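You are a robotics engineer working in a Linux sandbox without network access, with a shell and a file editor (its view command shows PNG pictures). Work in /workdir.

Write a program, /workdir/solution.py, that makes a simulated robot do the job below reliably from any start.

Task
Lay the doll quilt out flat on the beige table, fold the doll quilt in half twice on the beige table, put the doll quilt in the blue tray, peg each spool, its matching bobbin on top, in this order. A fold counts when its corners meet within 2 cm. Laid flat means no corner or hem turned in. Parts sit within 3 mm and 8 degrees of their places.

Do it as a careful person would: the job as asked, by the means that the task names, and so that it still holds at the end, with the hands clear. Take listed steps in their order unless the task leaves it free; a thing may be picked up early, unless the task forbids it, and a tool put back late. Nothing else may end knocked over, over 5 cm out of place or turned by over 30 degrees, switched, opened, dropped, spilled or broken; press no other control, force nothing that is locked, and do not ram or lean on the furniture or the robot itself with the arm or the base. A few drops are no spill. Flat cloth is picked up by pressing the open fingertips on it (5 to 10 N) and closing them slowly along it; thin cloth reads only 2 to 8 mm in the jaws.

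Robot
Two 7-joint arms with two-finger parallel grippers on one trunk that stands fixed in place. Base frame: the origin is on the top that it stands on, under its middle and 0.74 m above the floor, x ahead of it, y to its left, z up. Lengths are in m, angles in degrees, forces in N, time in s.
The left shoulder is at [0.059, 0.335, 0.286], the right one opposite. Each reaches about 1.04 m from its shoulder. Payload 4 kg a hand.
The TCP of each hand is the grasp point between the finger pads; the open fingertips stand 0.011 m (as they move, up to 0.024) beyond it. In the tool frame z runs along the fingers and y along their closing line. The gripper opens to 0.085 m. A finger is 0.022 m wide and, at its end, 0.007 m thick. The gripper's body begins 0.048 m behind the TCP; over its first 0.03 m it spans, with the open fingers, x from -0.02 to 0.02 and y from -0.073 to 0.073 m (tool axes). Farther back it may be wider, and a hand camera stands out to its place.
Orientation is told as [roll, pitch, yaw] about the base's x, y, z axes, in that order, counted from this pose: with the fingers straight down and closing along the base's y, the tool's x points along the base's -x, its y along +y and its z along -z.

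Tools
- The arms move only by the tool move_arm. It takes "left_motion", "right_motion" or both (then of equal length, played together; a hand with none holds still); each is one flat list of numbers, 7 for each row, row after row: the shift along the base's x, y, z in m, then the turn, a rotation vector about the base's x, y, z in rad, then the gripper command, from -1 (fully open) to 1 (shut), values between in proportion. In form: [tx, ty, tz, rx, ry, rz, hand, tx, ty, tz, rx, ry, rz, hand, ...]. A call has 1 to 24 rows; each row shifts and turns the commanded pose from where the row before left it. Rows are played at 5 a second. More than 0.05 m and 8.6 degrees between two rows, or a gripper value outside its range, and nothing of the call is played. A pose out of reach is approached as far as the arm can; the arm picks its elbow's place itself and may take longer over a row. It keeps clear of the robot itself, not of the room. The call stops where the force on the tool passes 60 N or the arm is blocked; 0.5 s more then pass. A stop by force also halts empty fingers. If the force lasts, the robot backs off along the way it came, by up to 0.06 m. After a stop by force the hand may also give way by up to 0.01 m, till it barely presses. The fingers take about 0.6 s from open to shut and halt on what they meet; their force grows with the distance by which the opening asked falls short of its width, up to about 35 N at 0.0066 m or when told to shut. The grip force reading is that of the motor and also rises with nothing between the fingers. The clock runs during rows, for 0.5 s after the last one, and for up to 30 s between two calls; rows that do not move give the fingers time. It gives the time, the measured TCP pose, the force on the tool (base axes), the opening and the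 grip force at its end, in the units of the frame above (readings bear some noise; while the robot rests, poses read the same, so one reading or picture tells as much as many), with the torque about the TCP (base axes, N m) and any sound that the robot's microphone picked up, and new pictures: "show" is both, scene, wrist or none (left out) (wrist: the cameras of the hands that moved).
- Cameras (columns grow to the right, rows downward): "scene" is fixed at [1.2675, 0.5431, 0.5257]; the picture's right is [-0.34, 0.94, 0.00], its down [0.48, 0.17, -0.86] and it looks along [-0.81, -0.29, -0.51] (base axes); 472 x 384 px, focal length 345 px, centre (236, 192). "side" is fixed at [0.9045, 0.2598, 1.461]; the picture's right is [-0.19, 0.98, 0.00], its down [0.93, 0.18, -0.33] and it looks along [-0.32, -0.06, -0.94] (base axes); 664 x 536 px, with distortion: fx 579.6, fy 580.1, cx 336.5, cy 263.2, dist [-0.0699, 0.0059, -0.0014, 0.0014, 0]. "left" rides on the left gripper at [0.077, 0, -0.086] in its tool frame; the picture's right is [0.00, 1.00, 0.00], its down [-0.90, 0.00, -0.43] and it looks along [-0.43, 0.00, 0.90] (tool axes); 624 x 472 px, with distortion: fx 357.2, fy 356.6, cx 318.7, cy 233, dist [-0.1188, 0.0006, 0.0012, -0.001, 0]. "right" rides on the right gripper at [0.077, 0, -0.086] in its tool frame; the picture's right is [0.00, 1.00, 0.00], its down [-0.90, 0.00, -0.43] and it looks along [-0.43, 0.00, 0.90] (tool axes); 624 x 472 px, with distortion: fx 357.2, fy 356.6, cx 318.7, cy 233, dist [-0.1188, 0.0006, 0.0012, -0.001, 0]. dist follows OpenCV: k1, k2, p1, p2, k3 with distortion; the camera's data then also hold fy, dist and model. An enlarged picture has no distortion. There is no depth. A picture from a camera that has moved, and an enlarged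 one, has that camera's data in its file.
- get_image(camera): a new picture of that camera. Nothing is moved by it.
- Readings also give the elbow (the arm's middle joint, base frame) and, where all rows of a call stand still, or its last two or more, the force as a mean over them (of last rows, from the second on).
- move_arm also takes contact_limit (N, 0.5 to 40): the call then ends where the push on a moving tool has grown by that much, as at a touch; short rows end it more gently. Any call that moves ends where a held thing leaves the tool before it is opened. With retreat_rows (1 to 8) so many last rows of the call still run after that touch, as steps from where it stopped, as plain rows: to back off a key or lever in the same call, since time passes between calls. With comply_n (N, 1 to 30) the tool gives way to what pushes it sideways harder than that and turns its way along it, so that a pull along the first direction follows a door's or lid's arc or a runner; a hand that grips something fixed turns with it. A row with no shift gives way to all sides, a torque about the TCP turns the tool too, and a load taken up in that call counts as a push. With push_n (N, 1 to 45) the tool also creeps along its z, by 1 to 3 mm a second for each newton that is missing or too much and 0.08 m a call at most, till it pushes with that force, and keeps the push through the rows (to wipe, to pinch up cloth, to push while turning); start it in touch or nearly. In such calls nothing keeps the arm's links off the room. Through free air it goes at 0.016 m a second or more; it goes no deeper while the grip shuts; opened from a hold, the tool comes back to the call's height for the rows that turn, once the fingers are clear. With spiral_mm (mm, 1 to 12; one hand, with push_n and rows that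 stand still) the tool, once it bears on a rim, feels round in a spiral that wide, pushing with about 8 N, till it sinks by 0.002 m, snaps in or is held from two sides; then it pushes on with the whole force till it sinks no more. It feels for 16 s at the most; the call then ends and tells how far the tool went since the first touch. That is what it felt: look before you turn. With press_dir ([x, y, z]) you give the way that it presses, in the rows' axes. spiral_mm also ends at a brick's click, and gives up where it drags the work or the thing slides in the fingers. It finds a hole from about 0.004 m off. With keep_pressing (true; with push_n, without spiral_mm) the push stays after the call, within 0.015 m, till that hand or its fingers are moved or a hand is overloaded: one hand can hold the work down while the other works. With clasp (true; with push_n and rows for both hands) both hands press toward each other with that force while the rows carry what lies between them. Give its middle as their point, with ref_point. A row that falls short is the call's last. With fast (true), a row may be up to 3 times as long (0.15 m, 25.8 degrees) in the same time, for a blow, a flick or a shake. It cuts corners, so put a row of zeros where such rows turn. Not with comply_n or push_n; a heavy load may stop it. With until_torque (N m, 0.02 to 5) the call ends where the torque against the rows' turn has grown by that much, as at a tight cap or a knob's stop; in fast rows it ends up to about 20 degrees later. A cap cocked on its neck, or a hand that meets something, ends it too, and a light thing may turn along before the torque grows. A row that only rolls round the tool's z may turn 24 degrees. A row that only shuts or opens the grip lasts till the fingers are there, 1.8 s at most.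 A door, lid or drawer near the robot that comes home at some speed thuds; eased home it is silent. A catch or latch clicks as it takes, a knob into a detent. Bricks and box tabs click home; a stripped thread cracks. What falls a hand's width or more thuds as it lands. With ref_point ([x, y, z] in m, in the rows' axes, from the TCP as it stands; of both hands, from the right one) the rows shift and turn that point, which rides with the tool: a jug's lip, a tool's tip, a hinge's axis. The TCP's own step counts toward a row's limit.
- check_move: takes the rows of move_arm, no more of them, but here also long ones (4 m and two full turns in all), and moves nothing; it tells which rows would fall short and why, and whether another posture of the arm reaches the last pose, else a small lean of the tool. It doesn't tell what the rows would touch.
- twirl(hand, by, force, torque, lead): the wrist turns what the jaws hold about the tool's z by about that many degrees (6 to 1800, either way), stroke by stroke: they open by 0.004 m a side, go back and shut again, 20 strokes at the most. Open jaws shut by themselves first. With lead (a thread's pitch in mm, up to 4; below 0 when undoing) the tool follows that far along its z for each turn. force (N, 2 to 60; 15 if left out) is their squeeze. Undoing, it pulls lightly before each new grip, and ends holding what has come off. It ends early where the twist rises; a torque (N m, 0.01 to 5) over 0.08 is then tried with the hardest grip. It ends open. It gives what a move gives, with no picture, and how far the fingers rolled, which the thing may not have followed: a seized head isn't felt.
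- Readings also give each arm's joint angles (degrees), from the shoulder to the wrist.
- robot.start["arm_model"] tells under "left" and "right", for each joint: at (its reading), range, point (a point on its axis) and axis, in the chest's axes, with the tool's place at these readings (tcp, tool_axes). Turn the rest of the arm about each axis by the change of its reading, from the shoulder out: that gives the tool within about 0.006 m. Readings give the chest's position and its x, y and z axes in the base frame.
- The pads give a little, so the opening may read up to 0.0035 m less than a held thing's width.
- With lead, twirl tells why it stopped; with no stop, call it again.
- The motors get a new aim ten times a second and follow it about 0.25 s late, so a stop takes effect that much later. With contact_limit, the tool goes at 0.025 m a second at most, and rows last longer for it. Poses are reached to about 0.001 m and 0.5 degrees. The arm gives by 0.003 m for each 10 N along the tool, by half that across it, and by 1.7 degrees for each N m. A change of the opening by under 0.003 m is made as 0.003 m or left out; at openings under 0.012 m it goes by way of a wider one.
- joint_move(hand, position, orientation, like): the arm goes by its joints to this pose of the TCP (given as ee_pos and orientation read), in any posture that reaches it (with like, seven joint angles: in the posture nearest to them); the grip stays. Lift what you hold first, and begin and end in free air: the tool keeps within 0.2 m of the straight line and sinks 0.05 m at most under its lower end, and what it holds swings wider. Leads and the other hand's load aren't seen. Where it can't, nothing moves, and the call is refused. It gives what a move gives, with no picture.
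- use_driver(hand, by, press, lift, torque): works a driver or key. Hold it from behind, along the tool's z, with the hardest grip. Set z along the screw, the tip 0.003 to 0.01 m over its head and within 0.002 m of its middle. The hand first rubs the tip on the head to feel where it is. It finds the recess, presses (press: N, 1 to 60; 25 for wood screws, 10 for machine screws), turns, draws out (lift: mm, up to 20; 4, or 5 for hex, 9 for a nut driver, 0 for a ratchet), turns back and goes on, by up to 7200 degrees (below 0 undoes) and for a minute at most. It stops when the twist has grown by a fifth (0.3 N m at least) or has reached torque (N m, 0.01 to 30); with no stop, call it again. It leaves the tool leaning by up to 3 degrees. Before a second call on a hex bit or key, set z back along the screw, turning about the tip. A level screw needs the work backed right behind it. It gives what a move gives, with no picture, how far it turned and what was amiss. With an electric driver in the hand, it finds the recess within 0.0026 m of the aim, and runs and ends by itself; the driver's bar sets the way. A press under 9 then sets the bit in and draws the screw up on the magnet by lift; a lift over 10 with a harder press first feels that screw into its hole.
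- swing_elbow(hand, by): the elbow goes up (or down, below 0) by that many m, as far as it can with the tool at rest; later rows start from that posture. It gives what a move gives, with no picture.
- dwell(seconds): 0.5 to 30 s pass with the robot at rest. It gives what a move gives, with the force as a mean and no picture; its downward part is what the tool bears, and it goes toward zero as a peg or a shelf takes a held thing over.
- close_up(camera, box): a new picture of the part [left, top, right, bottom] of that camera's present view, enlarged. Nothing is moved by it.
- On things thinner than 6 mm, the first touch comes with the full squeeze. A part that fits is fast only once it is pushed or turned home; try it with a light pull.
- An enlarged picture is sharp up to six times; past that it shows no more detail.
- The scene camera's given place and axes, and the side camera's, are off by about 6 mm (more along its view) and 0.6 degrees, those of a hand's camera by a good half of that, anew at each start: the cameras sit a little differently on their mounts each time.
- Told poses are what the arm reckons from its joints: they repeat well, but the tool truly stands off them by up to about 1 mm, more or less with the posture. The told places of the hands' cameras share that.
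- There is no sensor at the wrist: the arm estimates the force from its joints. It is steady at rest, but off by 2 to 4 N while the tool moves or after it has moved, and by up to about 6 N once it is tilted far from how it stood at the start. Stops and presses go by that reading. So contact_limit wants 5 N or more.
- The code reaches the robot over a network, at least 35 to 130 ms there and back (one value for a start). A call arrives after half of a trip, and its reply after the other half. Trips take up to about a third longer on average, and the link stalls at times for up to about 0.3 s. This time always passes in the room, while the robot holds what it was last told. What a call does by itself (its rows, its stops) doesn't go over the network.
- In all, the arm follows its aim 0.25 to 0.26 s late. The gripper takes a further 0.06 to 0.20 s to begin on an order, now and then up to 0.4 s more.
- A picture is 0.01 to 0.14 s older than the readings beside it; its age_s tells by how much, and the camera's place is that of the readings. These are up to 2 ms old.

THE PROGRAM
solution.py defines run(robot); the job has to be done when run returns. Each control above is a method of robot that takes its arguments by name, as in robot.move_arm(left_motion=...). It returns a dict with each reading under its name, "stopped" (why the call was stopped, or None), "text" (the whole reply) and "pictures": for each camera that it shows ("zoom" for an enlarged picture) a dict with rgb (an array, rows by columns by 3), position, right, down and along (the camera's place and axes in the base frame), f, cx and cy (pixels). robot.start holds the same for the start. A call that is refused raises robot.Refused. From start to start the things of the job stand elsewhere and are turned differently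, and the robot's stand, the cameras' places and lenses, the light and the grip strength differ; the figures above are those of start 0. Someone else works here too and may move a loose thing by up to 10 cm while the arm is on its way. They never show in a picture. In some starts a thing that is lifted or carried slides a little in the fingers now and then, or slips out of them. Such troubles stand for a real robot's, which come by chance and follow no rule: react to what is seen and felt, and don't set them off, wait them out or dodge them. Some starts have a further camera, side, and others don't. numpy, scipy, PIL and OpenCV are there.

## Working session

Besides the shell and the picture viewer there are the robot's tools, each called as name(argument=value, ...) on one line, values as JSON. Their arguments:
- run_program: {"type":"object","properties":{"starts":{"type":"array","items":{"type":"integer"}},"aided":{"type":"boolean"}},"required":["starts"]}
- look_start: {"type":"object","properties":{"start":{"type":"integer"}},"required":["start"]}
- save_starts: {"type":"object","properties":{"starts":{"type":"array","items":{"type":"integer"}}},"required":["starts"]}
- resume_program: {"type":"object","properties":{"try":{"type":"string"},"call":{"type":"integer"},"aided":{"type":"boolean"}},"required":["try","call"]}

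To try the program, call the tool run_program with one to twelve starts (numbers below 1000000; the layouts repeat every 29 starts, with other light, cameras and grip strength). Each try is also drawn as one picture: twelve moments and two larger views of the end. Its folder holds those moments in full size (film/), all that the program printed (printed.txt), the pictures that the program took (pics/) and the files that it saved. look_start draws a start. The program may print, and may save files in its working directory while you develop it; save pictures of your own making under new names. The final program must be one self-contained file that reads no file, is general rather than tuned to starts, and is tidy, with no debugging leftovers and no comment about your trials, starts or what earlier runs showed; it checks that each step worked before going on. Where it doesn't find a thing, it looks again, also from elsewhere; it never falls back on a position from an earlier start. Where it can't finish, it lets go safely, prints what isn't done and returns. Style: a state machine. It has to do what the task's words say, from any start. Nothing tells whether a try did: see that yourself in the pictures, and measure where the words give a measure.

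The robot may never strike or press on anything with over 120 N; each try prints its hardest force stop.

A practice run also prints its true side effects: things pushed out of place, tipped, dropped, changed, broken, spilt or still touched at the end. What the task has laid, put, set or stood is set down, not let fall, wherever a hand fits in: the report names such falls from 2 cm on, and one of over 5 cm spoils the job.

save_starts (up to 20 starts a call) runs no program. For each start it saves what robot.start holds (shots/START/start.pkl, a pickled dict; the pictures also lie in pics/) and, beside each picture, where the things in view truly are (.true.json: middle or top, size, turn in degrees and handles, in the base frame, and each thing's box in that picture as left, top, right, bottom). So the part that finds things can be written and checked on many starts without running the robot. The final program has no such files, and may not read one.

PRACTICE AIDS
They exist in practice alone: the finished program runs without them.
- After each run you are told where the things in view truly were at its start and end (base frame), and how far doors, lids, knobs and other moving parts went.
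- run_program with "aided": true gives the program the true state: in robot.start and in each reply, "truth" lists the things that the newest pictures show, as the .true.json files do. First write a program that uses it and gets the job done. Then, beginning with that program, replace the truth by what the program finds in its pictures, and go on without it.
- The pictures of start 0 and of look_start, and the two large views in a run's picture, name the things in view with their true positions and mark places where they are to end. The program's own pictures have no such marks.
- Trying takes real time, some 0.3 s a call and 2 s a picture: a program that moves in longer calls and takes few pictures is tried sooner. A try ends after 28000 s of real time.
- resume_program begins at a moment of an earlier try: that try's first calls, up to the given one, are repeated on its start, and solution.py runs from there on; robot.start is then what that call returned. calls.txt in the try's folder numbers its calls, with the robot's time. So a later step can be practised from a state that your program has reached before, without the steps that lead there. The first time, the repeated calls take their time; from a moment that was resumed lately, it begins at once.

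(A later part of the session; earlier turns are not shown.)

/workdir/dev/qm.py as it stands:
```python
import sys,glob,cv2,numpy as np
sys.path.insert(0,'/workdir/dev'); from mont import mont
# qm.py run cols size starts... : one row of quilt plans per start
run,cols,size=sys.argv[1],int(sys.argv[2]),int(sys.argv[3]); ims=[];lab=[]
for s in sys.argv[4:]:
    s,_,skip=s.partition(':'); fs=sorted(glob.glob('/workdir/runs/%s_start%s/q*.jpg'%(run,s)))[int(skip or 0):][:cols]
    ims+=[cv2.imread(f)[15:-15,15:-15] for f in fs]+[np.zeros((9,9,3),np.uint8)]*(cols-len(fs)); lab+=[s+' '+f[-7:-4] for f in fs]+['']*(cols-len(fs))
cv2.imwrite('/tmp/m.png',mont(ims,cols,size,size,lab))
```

```bash
cd /workdir; dev/fl.sh 028; echo; dev/fl.sh 027; echo; dev/fl.sh 047; cat runs/028_start18/log.txt | grep -v -e pic -e mount | head -120 | cut -c1-230
```

```text
028_start1: SURVEY@0 CLEAR@6 .26 D .34 D .35 L(.274,0.5) .48 L(.239,1.0) .63 L(.257,0.97) .63 L(.243,1.0) .67 L(.285,1.0) .88 S .97F FOLD_ONCE@130 FOLD_TWICE@138 .48 [340x166 14] STOW@150 .32 [254x206 195] .32 D .41 L(.302,1.0) .38 L(.331,0.51) .65 D .44 L(.384,0.43) 489.7 END real 1702 calls 230
028_start10: SURVEY@0 CLEAR@6 .25 D .35 L(.268,0.79) .31 L(.276,0.11) .41 D .23 L(.238,0.32) .27 L(.302,0.01) .27 L(.229,0.7) .61 L(.284,1.0) .75 L(.328,1.0) .72 D .39 L(.355,0.28) .35 L(.295,0.8) .68 L(.285,0.95) .71 L(.316,1.0) 469.9 END real 1717 calls 202
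028_start11: SURVEY@0 CLEAR@6 .26 D .39 L(.233,0.77) .58 L(.321,1.0) .74 L(.297,1.0) .85 S .97F FOLD_ONCE@97 FOLD_TWICE@105 .49 [342x168 11] STOW@117 .25 [174x176 25] <stopped in row 20 (left hand): the arm was blocked (hand on > .06 [74x115 72] .07 D .28 D <the left hand falls short> .10 D <the quilt has moved> .10 D <the quilt has moved> .09 D <the quilt has moved> .09 D <the quilt has moved> .09 D <the quilt has moved> .09 D <the quilt has moved> 505.7 END real 1533 calls 199
028_start13: SURVEY@0 CLEAR@6 .27 D .39 L(.271,0.91) .58 L(.325,1.0) <stopped in row 3 (right hand): the held thing left the tool;> .24 L(.273,0.21) .33 L(.261,0.91) .35 L(.325,0.75) .35 L(.323,0.84) .67 D .35 L(.282,0.9) .25 L(.296,0.92) .60 L(.297,1.0) .82 S .94 S .95 S 413.6 END real 1434 calls 201
028_start18: SURVEY@0 CLEAR@6 .29 D <the left hand has no cloth> .28 D .58 L(.281,1.0) .73 L(.294,1.0) .77 L(.322,1.0) .74 L(.324,1.0) .65 L(.328,1.0) .78 S .95 S .96 S .99F FOLD_ONCE@130 FOLD_TWICE@138 .49 [340x168 4] STOW@150 .26 [182x178 37] .26 D .29 D .28 D <the left hand has no cloth> 419.4 END real 1282 calls 192
028_start2: SURVEY@0 CLEAR@6 .30 D .44 D .45 D .54 L(.311,0.95) <the left hand has no cloth> .53 L(.284,1.0) .76 L(.311,0.89) .77 L(.307,1.0) .76 L(.312,0.94) .77 L(.316,1.0) .76 D .29 L(.336,0.71) .27 L(.355,0.66) .30 L(.269,0.7) .33 D 458.4 END real 1537 calls 201
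028_start21: SURVEY@0 CLEAR@6 .26 D .24 D .37 L(.235,0.94) .71 L(.294,0.86) .67 L(.26,1.0) .72 L(.277,0.93) .59 L(.248,1.0) .76 D .47 L(.225,1.0) .59 L(.283,0.03) .73 L(.32,1.0) .79 S .83 L(.333,1.0) <stopped in row 3 (left hand): the held thing left the tool; > .22 D 496.5 END real 1539 calls 240
028_start23: SURVEY@0 CLEAR@6 .30 D .45 L(.256,1.0) .87 L(.273,1.0) .93 S .98 S .98 L(.333,1.0) .93 S .96 S .98 S .99 L(.335,1.0) .83 S .98 S .99 S .98 L(.329,1.0) 368.8 END real 1088 calls 192
028_start4: SURVEY@0 CLEAR@6 .30 D <the quilt has moved> .30 D <the quilt has moved> .30 D <the left hand has no cloth> .31 D .50 L(.314,1.0) .39 L(.305,0.11) .33 D .35 L(.329,1.0) .29 L(.274,0.95) .61 L(.301,1.0) .71 L(.326,1.0) .75 L(.32,1.0) .73 D .41 L(.288,1.0) 407.8 END real 1268 calls 194
028_start6: SURVEY@0 CLEAR@6 .28 D .24 L(.272,0.74) .32 L(.263,0.87) .28 L(.278,0.77) .27 D .34 L(.298,1.0) .73 L(.328,1.0) .76 L(.326,1.0) <the left hand has no cloth> .71 L(.324,1.0) <the left hand has no cloth> .62 L(.324,1.0) <the left hand has no cloth> .62 L(.326,1.0) <the left hand has no cloth> .54 L(.319,1.0) .37 L(.308,1.0) .75 L(.328,1.0) 403.7 END real 1469 calls 199
028_start7: SURVEY@0 CLEAR@6 .27 D .26 D .42 L(.309,1.0) <the left hand falls short> <the right hand falls short> <the right hand falls short> .34 L(.278,0.37) .50 L(.312,0.01) .41 L(.262,0.96) .79 S .94 S .95 S .96 L(.322,1.0) .83 S .97 S 343.6 END real 1128 calls 170
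028_start8: SURVEY@0 CLEAR@6 <the teal bobbin isn't in the hand> .28 D .44 L(.244,0.2) .42 L(.229,1.0) .42 L(.289,0.66) .69 L(.309,1.0) .59 L(.306,1.0) .73 D .42 L(.315,0.29) <the left hand has no cloth> .40 L(.338,0.34) <the left hand has no cloth> .40 L(.336,0.21) .34 L(.251,1.0) .68 L(.308,0.97) .76 L(.334,1.0) .54 L(.325,1.0) 435.7 END real 1413 calls 209

027_start0: SURVEY@0 CLEAR@6 .25 D .43 L(.258,1.0) .86 S .91 S .93 L(.331,1.0) .86 S .92 S .97 S .98F FOLD_ONCE@123 FOLD_TWICE@131 .49 [340x166 8] .48 L(.326,1.0) 297.8 END real 643 calls 149
027_start13: SURVEY@0 CLEAR@6 .27 D .35 L(.331,0.42) .47 L(.307,0.98) .73 L(.268,0.9) .86 S .95 S .95 L(.33,1.0) .88 S .95 S .97F FOLD_ONCE@115 FOLD_TWICE@123 .49 [342x168 9] 266.3 END real 627 calls 127
027_start16: SURVEY@0 CLEAR@6 .26 D .41 L(.252,1.0) .27 L(.272,0.25) .41 L(.272,0.73) <the right hand has no cloth> .31 D .37 L(.248,0.25) .39 L(.234,0.89) .55 L(.273,1.0) .83 S .91 S 304.9 END real 806 calls 140
027_start18: SURVEY@0 CLEAR@6 .29 D .53 L(.244,1.0) .22 L(.3,0.4) .45 L(.293,1.0) .64 D .42 L(.296,0.25) .56 L(.328,1.0) .86 S .87 L(.32,1.0) .89 S 299.0 END real 744 calls 143
027_start26: SURVEY@0 CLEAR@6 .26 D .56 L(.274,1.0) .60 L(.289,1.0) .86 S .92 S .95 L(.326,1.0) .88 S .89 L(.331,1.0) .89 S .93 S 277.7 END real 606 calls 139
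027_start3: SURVEY@0 CLEAR@6 .32 D .33 L(.306,0.09) .32 L(.349,0.06) .36 D .48 L(.264,1.0) .73 L(.299,0.84) .83 S .88 L(.304,1.0) .85 S .88 L(.302,1.0) 305.8 END real 787 calls 141
027_start5: SURVEY@0 CLEAR@6 .28 D .35 L(.262,0.04) .48 L(.244,1.0) .75 L(.263,1.0) .88 S .96 S .98F FOLD_ONCE@84 FOLD_TWICE@92 .49 [336x168 10] .49 L(.331,1.0) .46 L(.323,0.11) .47 D 305.1 END real 799 calls 135
027_start9: SURVEY@0 CLEAR@12 .26 D .48 L(.224,0.74) .24 L(.321,0.1) .52 L(.304,1.0) .81 S .93 S .95F FOLD_ONCE@109 FOLD_TWICE@117 .47 [340x166 9] .47 L(.33,1.0) .37 L(.337,0.05) .28 D 329.2 END real 803 calls 160

047_start0: SURVEY@0 CLEAR@6 <the teal spool isn't in the hand> PEG@32 <the teal spool isn't where it was> CHECK_PEGS@148 229.2 END real 335 calls 151
047_start13: SURVEY@0 CLEAR@6 PEG@6 CHECK_PEGS@70 104.2 END real 159 calls 73
047_start18: SURVEY@0 CLEAR@6 PEG@6 <the orange bobbin isn't in the hand> CHECK_PEGS@118 169.3 END real 249 calls 121
047_start21: SURVEY@0 CLEAR@6 PEG@33 <the teal spool isn't under the hand> <the teal spool isn't under the hand> <the teal spool isn't under the hand> <the teal spool isn't under the hand> <the teal spool isn't under the hand> <the teal spool isn't under the hand> <the teal spool isn't under the hand> 168.1 END real 244 calls 124
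047_start23: SURVEY@0 CLEAR@6 PEG@19 241.8 END real 353 calls 179
047_start8: SURVEY@0 CLEAR@6 PEG@19 <the teal spool isn't under the hand> <the teal spool isn't where it was> <the teal bobbin moved> ELBOW <stopped in row 8 (left hand): the force on the tool passed i> ELBOW ELBOW <stopped in row 7 (left hand): the arm was blocked (upper arm> ELBOW <stopped in row 14 (left hand): the arm was blocked (forearm > ELBOW 202.4 END real 292 calls 133
   0.0 == SURVEY  real 0 calls 0 j3 [26.2, -71.0] elbow v 0.103
   4.2 stand [0.6818 0.359 ] 34.0 ([0.682, 0.361], 35.0)
   4.2 board [0.7818 0.247 ] 40.0 None
   4.2 part Part(kind='spool', colour='orange', top=array([0.78183569, 0.28184271, 0.048     ]), lies_along=None) ([0.782, 0.283], [0.008, 0.052], 0)
   4.2 part Part(kind='bobbin', colour='teal', top=array([0.75537646, 0.15914735, 0.016     ]), lies_along=None) ([0.755, 0.162], [0.008, 0.02], 0)
   4.2 part Part(kind='bobbin', colour='orange', top=array([0.78452547, 0.21238025, 0.016     ]), lies_along=None) ([0.784, 0.215], [0.008, 0.02], 0)
   4.2 part Part(kind='spool', colour='teal', top=array([0.78078674, 0.362345  , 0.0278    ]), lies_along=109.65382385253906) ([0.782, 0.363], [-0.006, 0.032], 90)
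  12.9 tray [ 0.2352 -0.1915] 129.0 ([0.236, -0.192], 39.0)
  12.9 == CLEAR  real 26 calls 6 j3 [-25.4, -71.0] elbow v 0.209
  12.9 area 0.4224264068711928 -0.18242640687119285 45.0
  12.9 == FLATTEN  real 26 calls 6 j3 [-25.4, -71.0] elbow v 0.209
  18.4 stand [0.6805 0.3623] 35.0 ([0.682, 0.361], 35.0)
  18.4 quilt area 0.290 flat False box [0.2063 0.2167] 35.0 hem 0.58 Q [(751, -88, 1), (680, -146, 1), (677, 43, 3), (842, -5, 2)] open 0.29 top 0.069 pair 172 all 216
  18.4 DRAPE 0 0.8 -0.015
  23.7 drift [0.0006 0.0002] 0.13
  26.2    touch gaps [0.0504, 0.0851] Fz [1.9, -0.4] Q [(751, -88, 1), (680, -146, 1), (677, 43, 3), (841, -10, 2)] open 0.29 top 0.068 pair 173 all 212
  29.2    closed gaps [0.0, 0.0851] Fz [5.5, -0.4] Q [(753, -88, 3), (687, -138, 1), (681, 52, 3), (856, -5, 2)] open 0.29 top 0.066 pair 184 all 216
  29.2 MISHAP the left hand has no cloth
  31.7    released gaps [0.0399, 0.0851] Fz [1.0, -0.3] Q [(752, -88, 1), (687, -138, 1), (681, 52, 2), (849, -7, 2)] open 0.29 top 0.066 pair 178 all 208
  31.7 == FLATTEN  real 94 calls 14 j3 [27.8, -70.9] elbow v 0.021
  35.2 stand [0.6801 0.3618] 35.0 ([0.682, 0.361], 35.0)
  35.2 quilt area 0.284 flat False box [0.2079 0.216 ] 21.2 hem 0.56 Q [(752, -88, 1), (687, -138, 1), (681, 52, 2), (849, -7, 2)] open 0.29 top 0.066 pair 178 all 208
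  35.2 DRAPE 0 0.808 -0.019
  40.4 drift [0.0004 0.0004] 0.07
  43.0    touch gaps [0.0504, 0.0851] Fz [3.3, -0.3] Q [(752, -88, 1), (687, -138, 1), (681, 52, 2), (849, -8, 2)] open 0.29 top 0.066 pair 178 all 208
  46.5    closed gaps [0.0018, 0.0851] Fz [8.2, -0.3] Q [(748, -89, 3), (687, -135, 1), (682, 54, 2), (834, -22, 1)] open 0.28 top 0.060 pair 170 all 189
  53.4    hanging gaps [0.0018, 0.0851] Fz [-1.4, -0.3] Q [(593, 42, 169), (594, 30, 40), (705, -40, 166), (605, 10, 429)] open 0.15 top 0.459 pair 262 all 390
  60.5    released gaps [0.0504, 0.0851] Fz [0.9, -0.3] Q [(387, -72, 1), (547, -93, 1), (559, -229, 1), (259, -334, 1)] open 0.61 top 0.044 pair 292 all 375
  60.5 == FLATTEN  real 229 calls 25 j3 [-4.6, -70.9] elbow v -0.067
  68.5 quilt area 0.586 flat False box [0.2699 0.3478] 28.5 hem 0.56 Q [(387, -72, 1), (547, -93, 1), (559, -229, 1), (259, -334, 1)] open 0.61 top 0.044 pair 292 all 375
  68.5 SPREAD 0.281 1.0 [(np.float64(0.522), np.float64(-0.214), np.float64(0.0)), (np.float64(0.307), np.float64(-0.317), np.float64(0.0))]
  72.6 drift [-0.0034 -0.0014] 0.45
  72.6 drift [-0.0016 -0.0016] 0.11
  75.2    touch gaps [0.0504, 0.0504] Fz [1.9, 0.8] Q [(387, -72, 1), (547, -93, 1), (559, -228, 1), (259, -334, 1)] open 0.61 top 0.043 pair 292 all 375
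  77.3    closed gaps [0.0024, 0.0021] Fz [10.0, 7.4] Q [(387, -72, 1), (547, -93, 1), (541, -194, 1), (256, -328, 5)] open 0.50 top 0.042 pair 288 all 374
  81.6    carried gaps [0.0024, 0.0021] Fz [1.0, -0.7] Q [(274, -16, 78), (544, 6, 130), (545, -30, 350), (235, -43, 384)] open 0.13 top 0.391 pair 310 all 403
  82.8 stretch 0.236 0.244
  87.8    carried gaps [0.0024, 0.0021] Fz [-0.2, 1.0] Q [(245, -42, 1), (537, -93, 1), (540, -308, 5), (237, -292, 39)] open 0.70 top 0.039 pair 253 all 398
  91.1    released gaps [0.05, 0.0504] Fz [1.4, -0.1] Q [(245, -42, 1), (537, -93, 1), (542, -311, 1), (254, -360, 1)] open 0.74 top 0.040 pair 297 all 400
  91.1 == FLATTEN  real 345 calls 39 j3 [13.0, -33.8] elbow v -0.051
  98.7 quilt area 0.730 flat False box [0.321  0.3122] 45.4 hem 0.67 Q [(245, -42, 1), (537, -93, 1), (542, -311, 1), (254, -360, 1)] open 0.74 top 0.040 pair 297 all 400
  98.7 SPREAD 0.294 1.0 [(np.float64(0.516), np.float64(-0.109), np.float64(0.0)), (np.float64(0.267), np.float64(-0.081), np.float64(0.0))]
 103.5 drift [-0.0034 -0.0028] 0.43
 103.5 drift [0.0006 0.0004] 0.01
 106.9    touch gaps [0.05, 0.0504] Fz [3.8, 1.2] Q [(245, -42, 1), (540, -94, 0), (542, -311, 1), (254, -360, 1)] open 0.74 top 0.040 pair 299 all 400
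 108.5    closed gaps [0.0021, 0.0028] Fz [7.9, 6.7] Q [(243, -83, 0), (537, -124, 0), (542, -311, 1), (254, -360, 1)] open 0.64 top 0.040 pair 277 all 375
 112.5    carried gaps [0.0021, 0.0021] Fz [0.5, -0.6] Q [(276, -338, 350), (581, -318, 359), (602, -358, 82), (279, -375, 88)] open 0.12 top 0.382 pair 281 all 423
 113.9 stretch 0.245 0.257
 119.0    carried gaps [0.0021, 0.0021] Fz [3.0, 1.1] Q [(276, -59, 1), (594, -65, 19), (606, -313, 1), (280, -308, 1)] open 0.76 top 0.027 pair 250 all 416
 121.6    released gaps [0.0497, 0.0504] Fz [-0.5, -0.1] Q [(276, -65, 3), (576, -27, 1), (606, -313, 1), (280, -308, 1)] open 0.78 top 0.033 pair 288 all 413
 121.6 == FLATTEN  real 450 calls 55 j3 [13.6, -32.0] elbow v 0.083
 125.0 quilt area 0.774 flat False box [0.3317 0.2883] 45.9 hem 0.85 Q [(276, -65, 3), (576, -27, 1), (606, -313, 1), (280, -308, 1)] open 0.78 top 0.033 pair 288 all 413
 125.0 SPREAD 0.322 1.0 [(np.float64(0.584), np.float64(-0.276), np.float64(0.0)), (np.float64(0.305), np.float64(-0.276), np.float64(0.0))]
 129.3 drift [-0.0012 -0.0006] 0.03
 129.3 drift [0.     0.0004] 0.03
 132.0    touch gaps [0.0504, 0.0504] Fz [1.9, -0.5] Q [(276, -65, 3), (576, -27, 1), (606, -313, 1), (279, -310, 3)] open 0.78 top 0.033 pair 288 all 413
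 133.5    closed gaps [0.0021, 0.0035] Fz [6.9, 8.1] Q [(276, -63, 3), (576, -27, 1), (609, -265, 1), (282, -269, 1)] open 0.69 top 0.033 pair 241 all 389
 138.2    carried gaps [0.0021, 0.0024] Fz [2.1, -0.7] Q [(268, -56, 85), (581, -18, 105), (585, -37, 361), (260, -36, 353)] open 0.12 top 0.381 pair 269 all 421
 139.5 stretch 0.276 0.29
 145.2    carried gaps [0.0021, 0.0024] Fz [0.4, 1.1] Q [(264, -58, 1), (589, -83, 12), (588, -305, 3), (257, -310, 10)] open 0.74 top 0.027 pair 253 all 407
 148.5    released gaps [0.05, 0.0504] Fz [1.8, -0.7] Q [(262, -59, 1), (588, -83, 12), (585, -322, 1), (260, -313, 3)] open 0.75 top 0.021 pair 255 all 416
 148.5 == FLATTEN  real 533 calls 69 j3 [12.7, -26.6] elbow v -0.053
 152.8 quilt area 0.743 flat False box [0.3357 0.2587] 43.6 hem 1.00 Q [(262, -59, 1), (588, -83, 12), (585, -322, 1), (260, -313, 3)] open 0.75 top 0.021 pair 255 all 416
 152.8 SPREAD 0.324 1.0 [(np.float64(0.562), np.float64(-0.285), np.float64(0.0)), (np.float64(0.281), np.float64(-0.278), np.float64(0.0))]
 157.1 drift [-0.0052 -0.0036] 0.27
 157.1 drift [-0.0004  0.0008] 0.08
 160.6    touch gaps [0.05, 0.0504] Fz [2.3, 0.4] Q [(262, -59, 1), (588, -82, 12), (584, -324, 1), (260, -315, 4)] open 0.75 top 0.022 pair 257 all 417
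 162.6    closed gaps [0.0038, 0.0059] Fz [8.1, 9.5] Q [(267, -51, 1), (593, -78, 12), (587, -283, 1), (262, -272, 4)] open 0.66 top 0.033 pair 221 all 395
 167.7    carried gaps [0.0028, 0.0021] Fz [0.6, 0.3] Q [(325, -46, 92), (577, 42, 183), (590, -28, 353), (261, -36, 358)] open 0.13 top 0.398 pair 274 all 373
 169.1 stretch 0.272 0.286
 174.2    carried gaps [0.0032, 0.0021] Fz [1.3, 5.2] Q [(308, -78, 1), (627, -151, 11), (593, -305, 1), (263, -307, 10)] open 0.62 top 0.042 pair 234 all 396
 178.8    released gaps [0.0497, 0.0497] Fz [0.1, -0.7] Q [(307, -78, 1), (626, -150, 11), (587, -321, 1), (262, -317, 18)] open 0.66 top 0.034 pair 244 all 401
 178.8 == FLATTEN  real 634 calls 83 j3 [12.7, -26.7] elbow v -0.054
 183.1 quilt area 0.656 flat False box [0.3325 0.2516] 33.4 hem 0.90 Q [(307, -78, 1), (626, -150, 11), (587, -321, 1), (262, -317, 18)] open 0.66 top 0.034 pair 244 all 401
 183.1 SPREAD 0.328 1.0 [(np.float64(0.603), np.float64(-0.175), np.float64(0.0)), (np.float64(0.323), np.float64(-0.117), np.float64(0.0))]
 186.7 drift [0.0004 0.0006] 0.3
 186.7 drift [0.0004 0.0008] 0.01
 189.5    touch gaps [0.0504, 0.0504] Fz [2.7, 0.1] Q [(306, -77, 1), (629, -148, 9), (587, -321, 1), (262, -317, 18)] open 0.66 top 0.034 pair 244 all 404
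 191.6    closed gaps [0.0024, 0.0024] Fz [7.2, 7.7] Q [(301, -117, 1), (620, -192, 10), (586, -323, 1), (261, -310, 18)] open 0.55 top 0.033 pair 198 all 378
 196.9    carried gaps [0.0024, 0.0024] Fz [0.8, -0.4] Q [(263, -339, 349), (593, -332, 357), (597, -331, 83), (267, -339, 79)] open 0.08 top 0.381 pair 274 all 428
 198.4 stretch 0.284 0.294
 203.5    carried gaps [0.0024, 0.0024] Fz [1.6, 0.1] Q [(267, -59, 2), (593, -57, 11), (595, -315, 1), (266, -315, 4)] open 0.79 top 0.027 pair 259 all 417
 206.8    released gaps [0.0497, 0.05] Fz [0.9, 0.1] Q [(267, -62, 1), (591, -37, 7), (596, -316, 1), (266, -315, 4)] open 0.79 top 0.025 pair 279 all 428
 206.8 == FLATTEN  real 732 calls 97 j3 [13.1, -26.7] elbow v 0.082
 209.9 quilt area 0.781 flat False box [0.3398 0.2807] 45.0 hem 0.94 Q [(267, -62, 1), (591, -37, 7), (596, -316, 1), (266, -315, 4)] open 0.79 top 0.025 pair 279 all 428
 209.9 SMOOTH 0.133 -1.0
 214.2 drift [-0.0004  0.0002] 0.03
 214.2 drift [-0.0004  0.0004] 0.02
 216.9    touch gaps [0.0199, 0.0196] Fz [0.0, 0.5] Q [(267, -62, 1), (591, -37, 7), (596, -316, 1), (264, -315, 3)] open 0.80 top 0.025 pair 279 all 429
 221.9    released gaps [0.0199, 0.0196] Fz [0.3, -0.9] Q [(263, -59, 1), (590, -45, 10), (591, -371, 1), (254, -367, 3)] open 0.95 top 0.017 pair 326 all 466
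 221.9 == FLATTEN  real 762 calls 107 j3 [12.2, -22.8] elbow v -0.090
 226.4 quilt area 0.950 flat False box [0.3374 0.3286] 44.3 hem 0.99 Q [(263, -59, 1), (590, -45, 10), (591, -371, 1), (254, -367, 3)] open 0.95 top 0.017 pair 326 all 466
 226.4 SMOOTH 0.133 1.0
 230.1 drift [-0.0008 -0.0006] 0.1
 230.1 drift [-0.0032 -0.0048] 0.09
 232.6    touch gaps [0.0199, 0.0199] Fz [0.3, -0.2] Q [(264, -59, 1), (590, -46, 10), (591, -371, 1), (254, -367, 3)] open 0.95 top 0.017 pair 325 all 465
 237.6    released gaps [0.0196, 0.0199] Fz [1.3, 1.2] Q [(255, 9, 1), (587, 3, 10), (569, -326, 1), (236, -307, 3)] open 0.98 top 0.017 pair 329 all 468
 237.6 == FLATTEN  real 793 calls 117 j3 [12.8, -27.2] elbow v 0.114
 240.9 quilt area 0.967 flat False box [0.3373 0.3326] 41.9 hem 1.00 Q [(255, 9, 1), (587, 3, 10), (569, -326, 1), (236, -307, 3)] open 0.98 top 0.017 pair 329 all 468
 240.9 SMOOTH 0.134 -1.0
 245.1 drift [-0.0004  0.0004] 0.02
 245.1 drift [-0.0002  0.0002] 0.02
 247.6    touch gaps [0.0196, 0.0199] Fz [2.4, 1.7] Q [(255, 9, 1), (587, 3, 10), (569, -326, 1), (235, -307, 3)] open 0.98 top 0.017 pair 329 all 469
 252.7    released gaps [0.0196, 0.0199] Fz [-0.7, -0.2] Q [(261, -36, 1), (589, -39, 10), (593, -371, 1), (255, -368, 3)] open 0.98 top 0.010 pair 332 all 471
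 252.7 == FLATTEN  real 821 calls 127 j3 [10.1, -21.8] elbow v -0.088
 257.5 quilt area 0.990 flat True box [0.3372 0.3349] 44.8 hem 1.00 Q [(261, -36, 1), (589, -39, 10), (593, -371, 1), (255, -368, 3)] open 0.98 top 0.010 pair 332 all 471
 257.5 == FOLD_ONCE  real 828 calls 130 j3 [14.5, -28.8] elbow v 0.122
 260.5 drift [-0.0008  0.0002] 0.04
 260.5 drift [0.0006 0.0006] 0.02
 263.4    touch gaps [0.0504, 0.0504] Fz [1.4, 1.1] Q [(261, -36, 1), (590, -40, 10), (593, -371, 1), (255, -368, 3)] open 0.98 top 0.010 pair 332 all 471
 275.3    closed gaps [0.0021, 0.0021] Fz [6.1, 7.4] Q [(260, -56, 1), (592, -60, 10), (593, -353, 1), (255, -350, 3)] open 0.88 top 0.017 pair 294 all 447
 279.6    carried gaps [0.0021, 0.0021] Fz [-1.1, -0.7] Q [(252, -249, 1), (587, -250, 1), (589, -251, 4), (252, -252, 4)] open 0.49 top 0.023 pair 4 all 337
 282.5    released gaps [0.0497, 0.0504] Fz [0.1, -1.0] Q [(252, -249, 1), (587, -250, 1), (590, -252, 4), (252, -252, 4)] open 0.52 top 0.013 pair 4 all 338
 282.5 == FOLD_TWICE  real 900 calls 138 j3 [10.5, -24.4] elbow v 0.072
 285.9 quilt area 0.499 flat False box [0.3396 0.1683] 45.0 hem 0.67 Q [(252, -249, 1), (587, -250, 1), (590, -252, 4), (252, -252, 4)] open 0.52 top 0.013 pair 4 all 338
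 290.5 drift [ 0.0006 -0.0024] 0.07
 290.5 drift [-0.0006  0.0004] 0.01
 293.2    touch gaps [0.0605, 0.0605] Fz [3.4, 0.6] Q [(252, -249, 1), (587, -250, 1), (589, -251, 4), (252, -252, 4)] open 0.53 top 0.012 pair 4 all 337
 296.5    closed gaps [0.0024, 0.0032] Fz [7.1, 7.2] Q [(274, -245, 1), (570, -242, 1), (558, -254, 2), (274, -245, 4)] open 0.44 top 0.028 pair 17 all 296
 296.5 fold2 (np.float64(0.3396264953613281), np.float64(0.1682913818359375)) 45.00004196166992 [('left', np.float64(-8.0), array([ 0.4205164 , -0.10967226]), array([315. ,   6.2,  -5.8])), ('right', np.float64(10.0), array([ 0.42
```

```bash
cd /workdir; python3 dev/qm.py 028 8 230 1 10 2 21 8 13; cp /tmp/m.png /tmp/m1.png
```

```text
(no output)
```

View /tmp/m1.png

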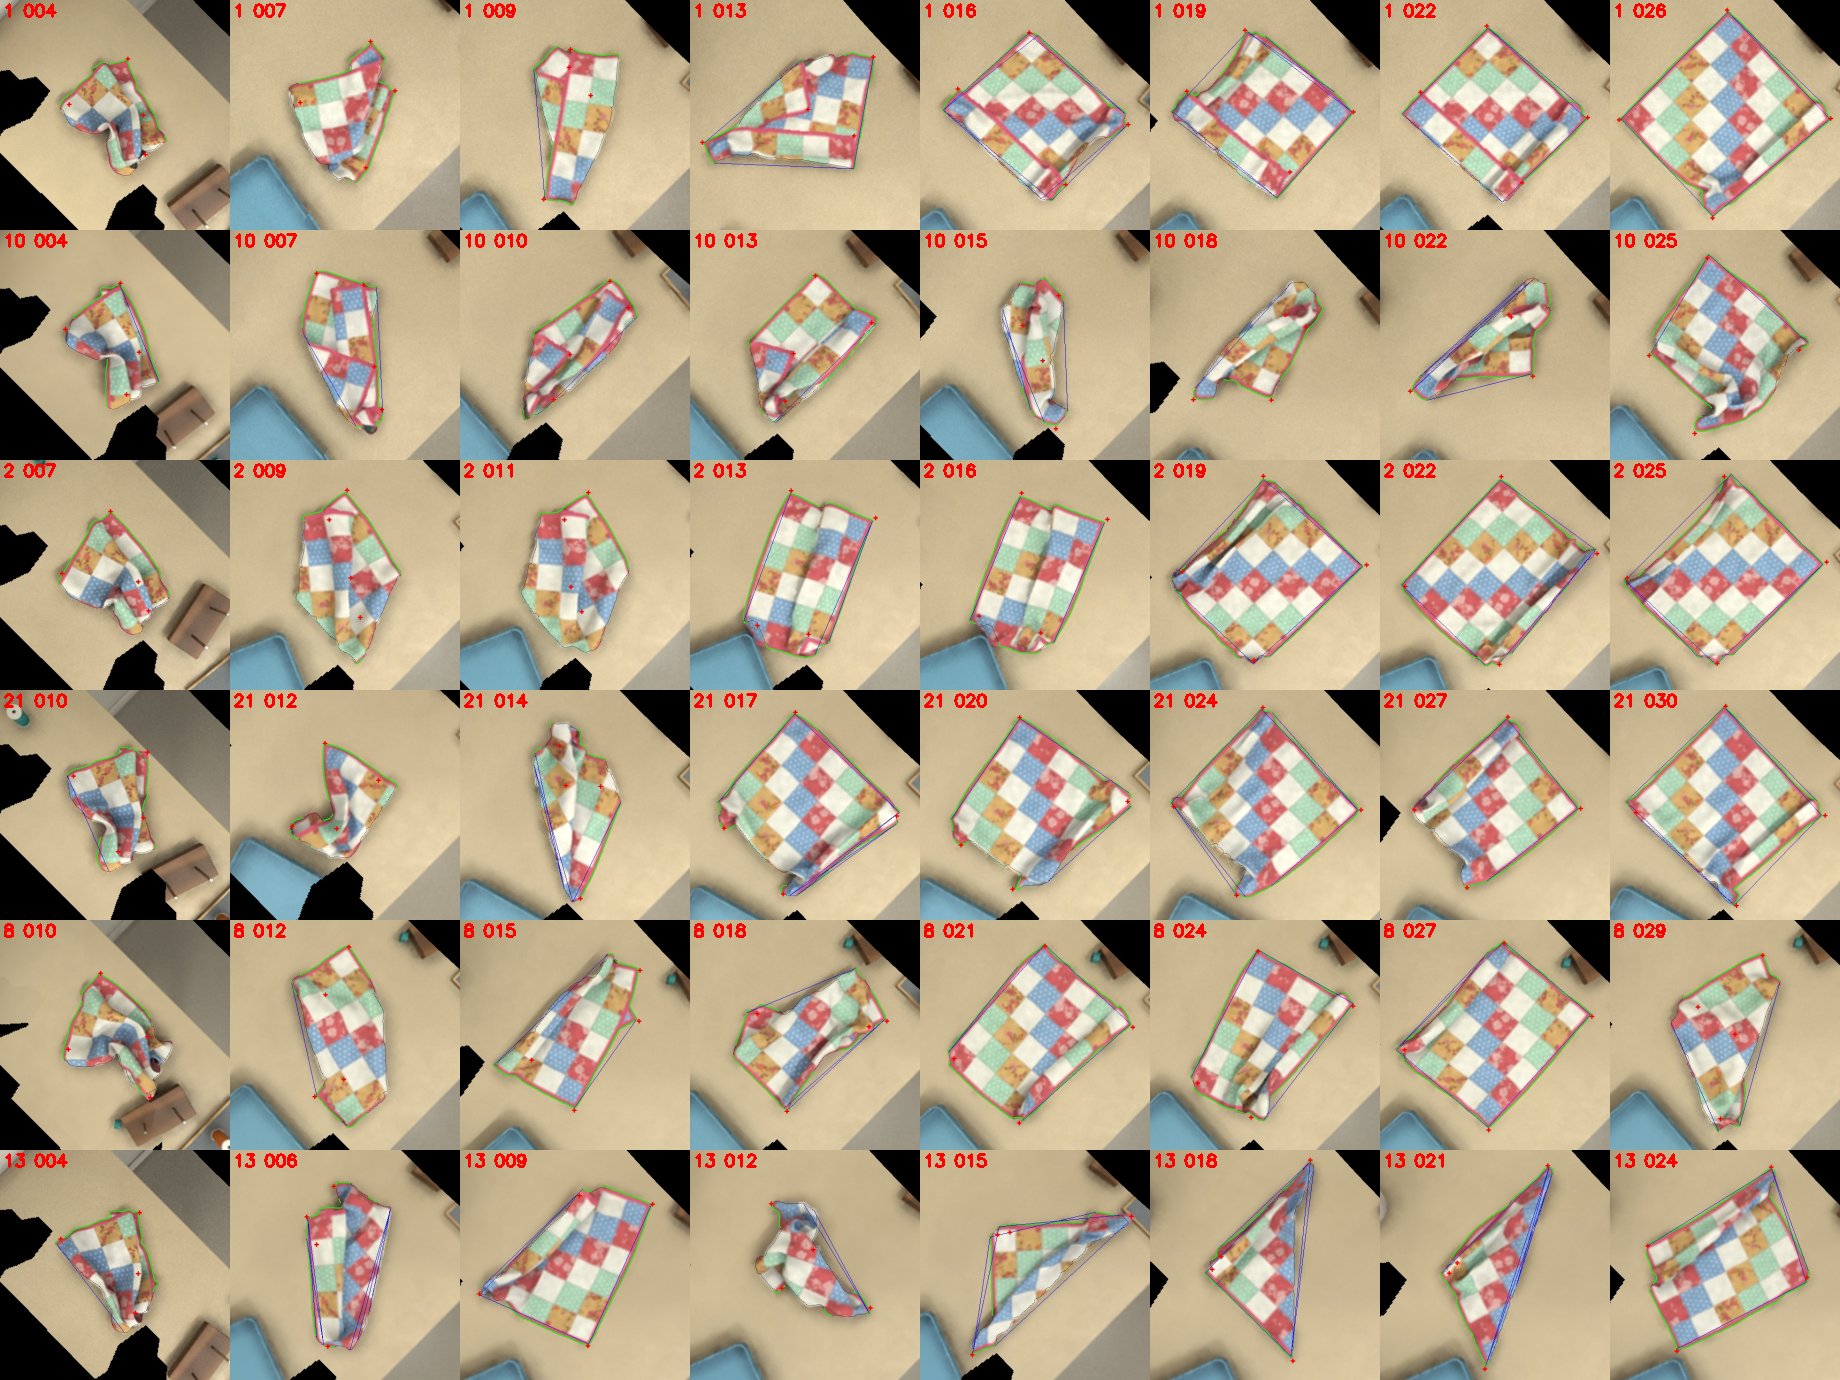

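```bash
cd /workdir; python3 dev/qm.py 027 6 310 0:2 13:4 26:3 3:5 18:6; cp /tmp/m.png /tmp/m1.png
```

```text
(no output)
```

View /tmp/m1.png

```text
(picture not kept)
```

```bash
cd /workdir; python3 dev/qm.py 028 6 310 23:2 23:8 11:2 13:9 7:5; cp /tmp/m.png /tmp/m1.png
```

```text
(no output)
```

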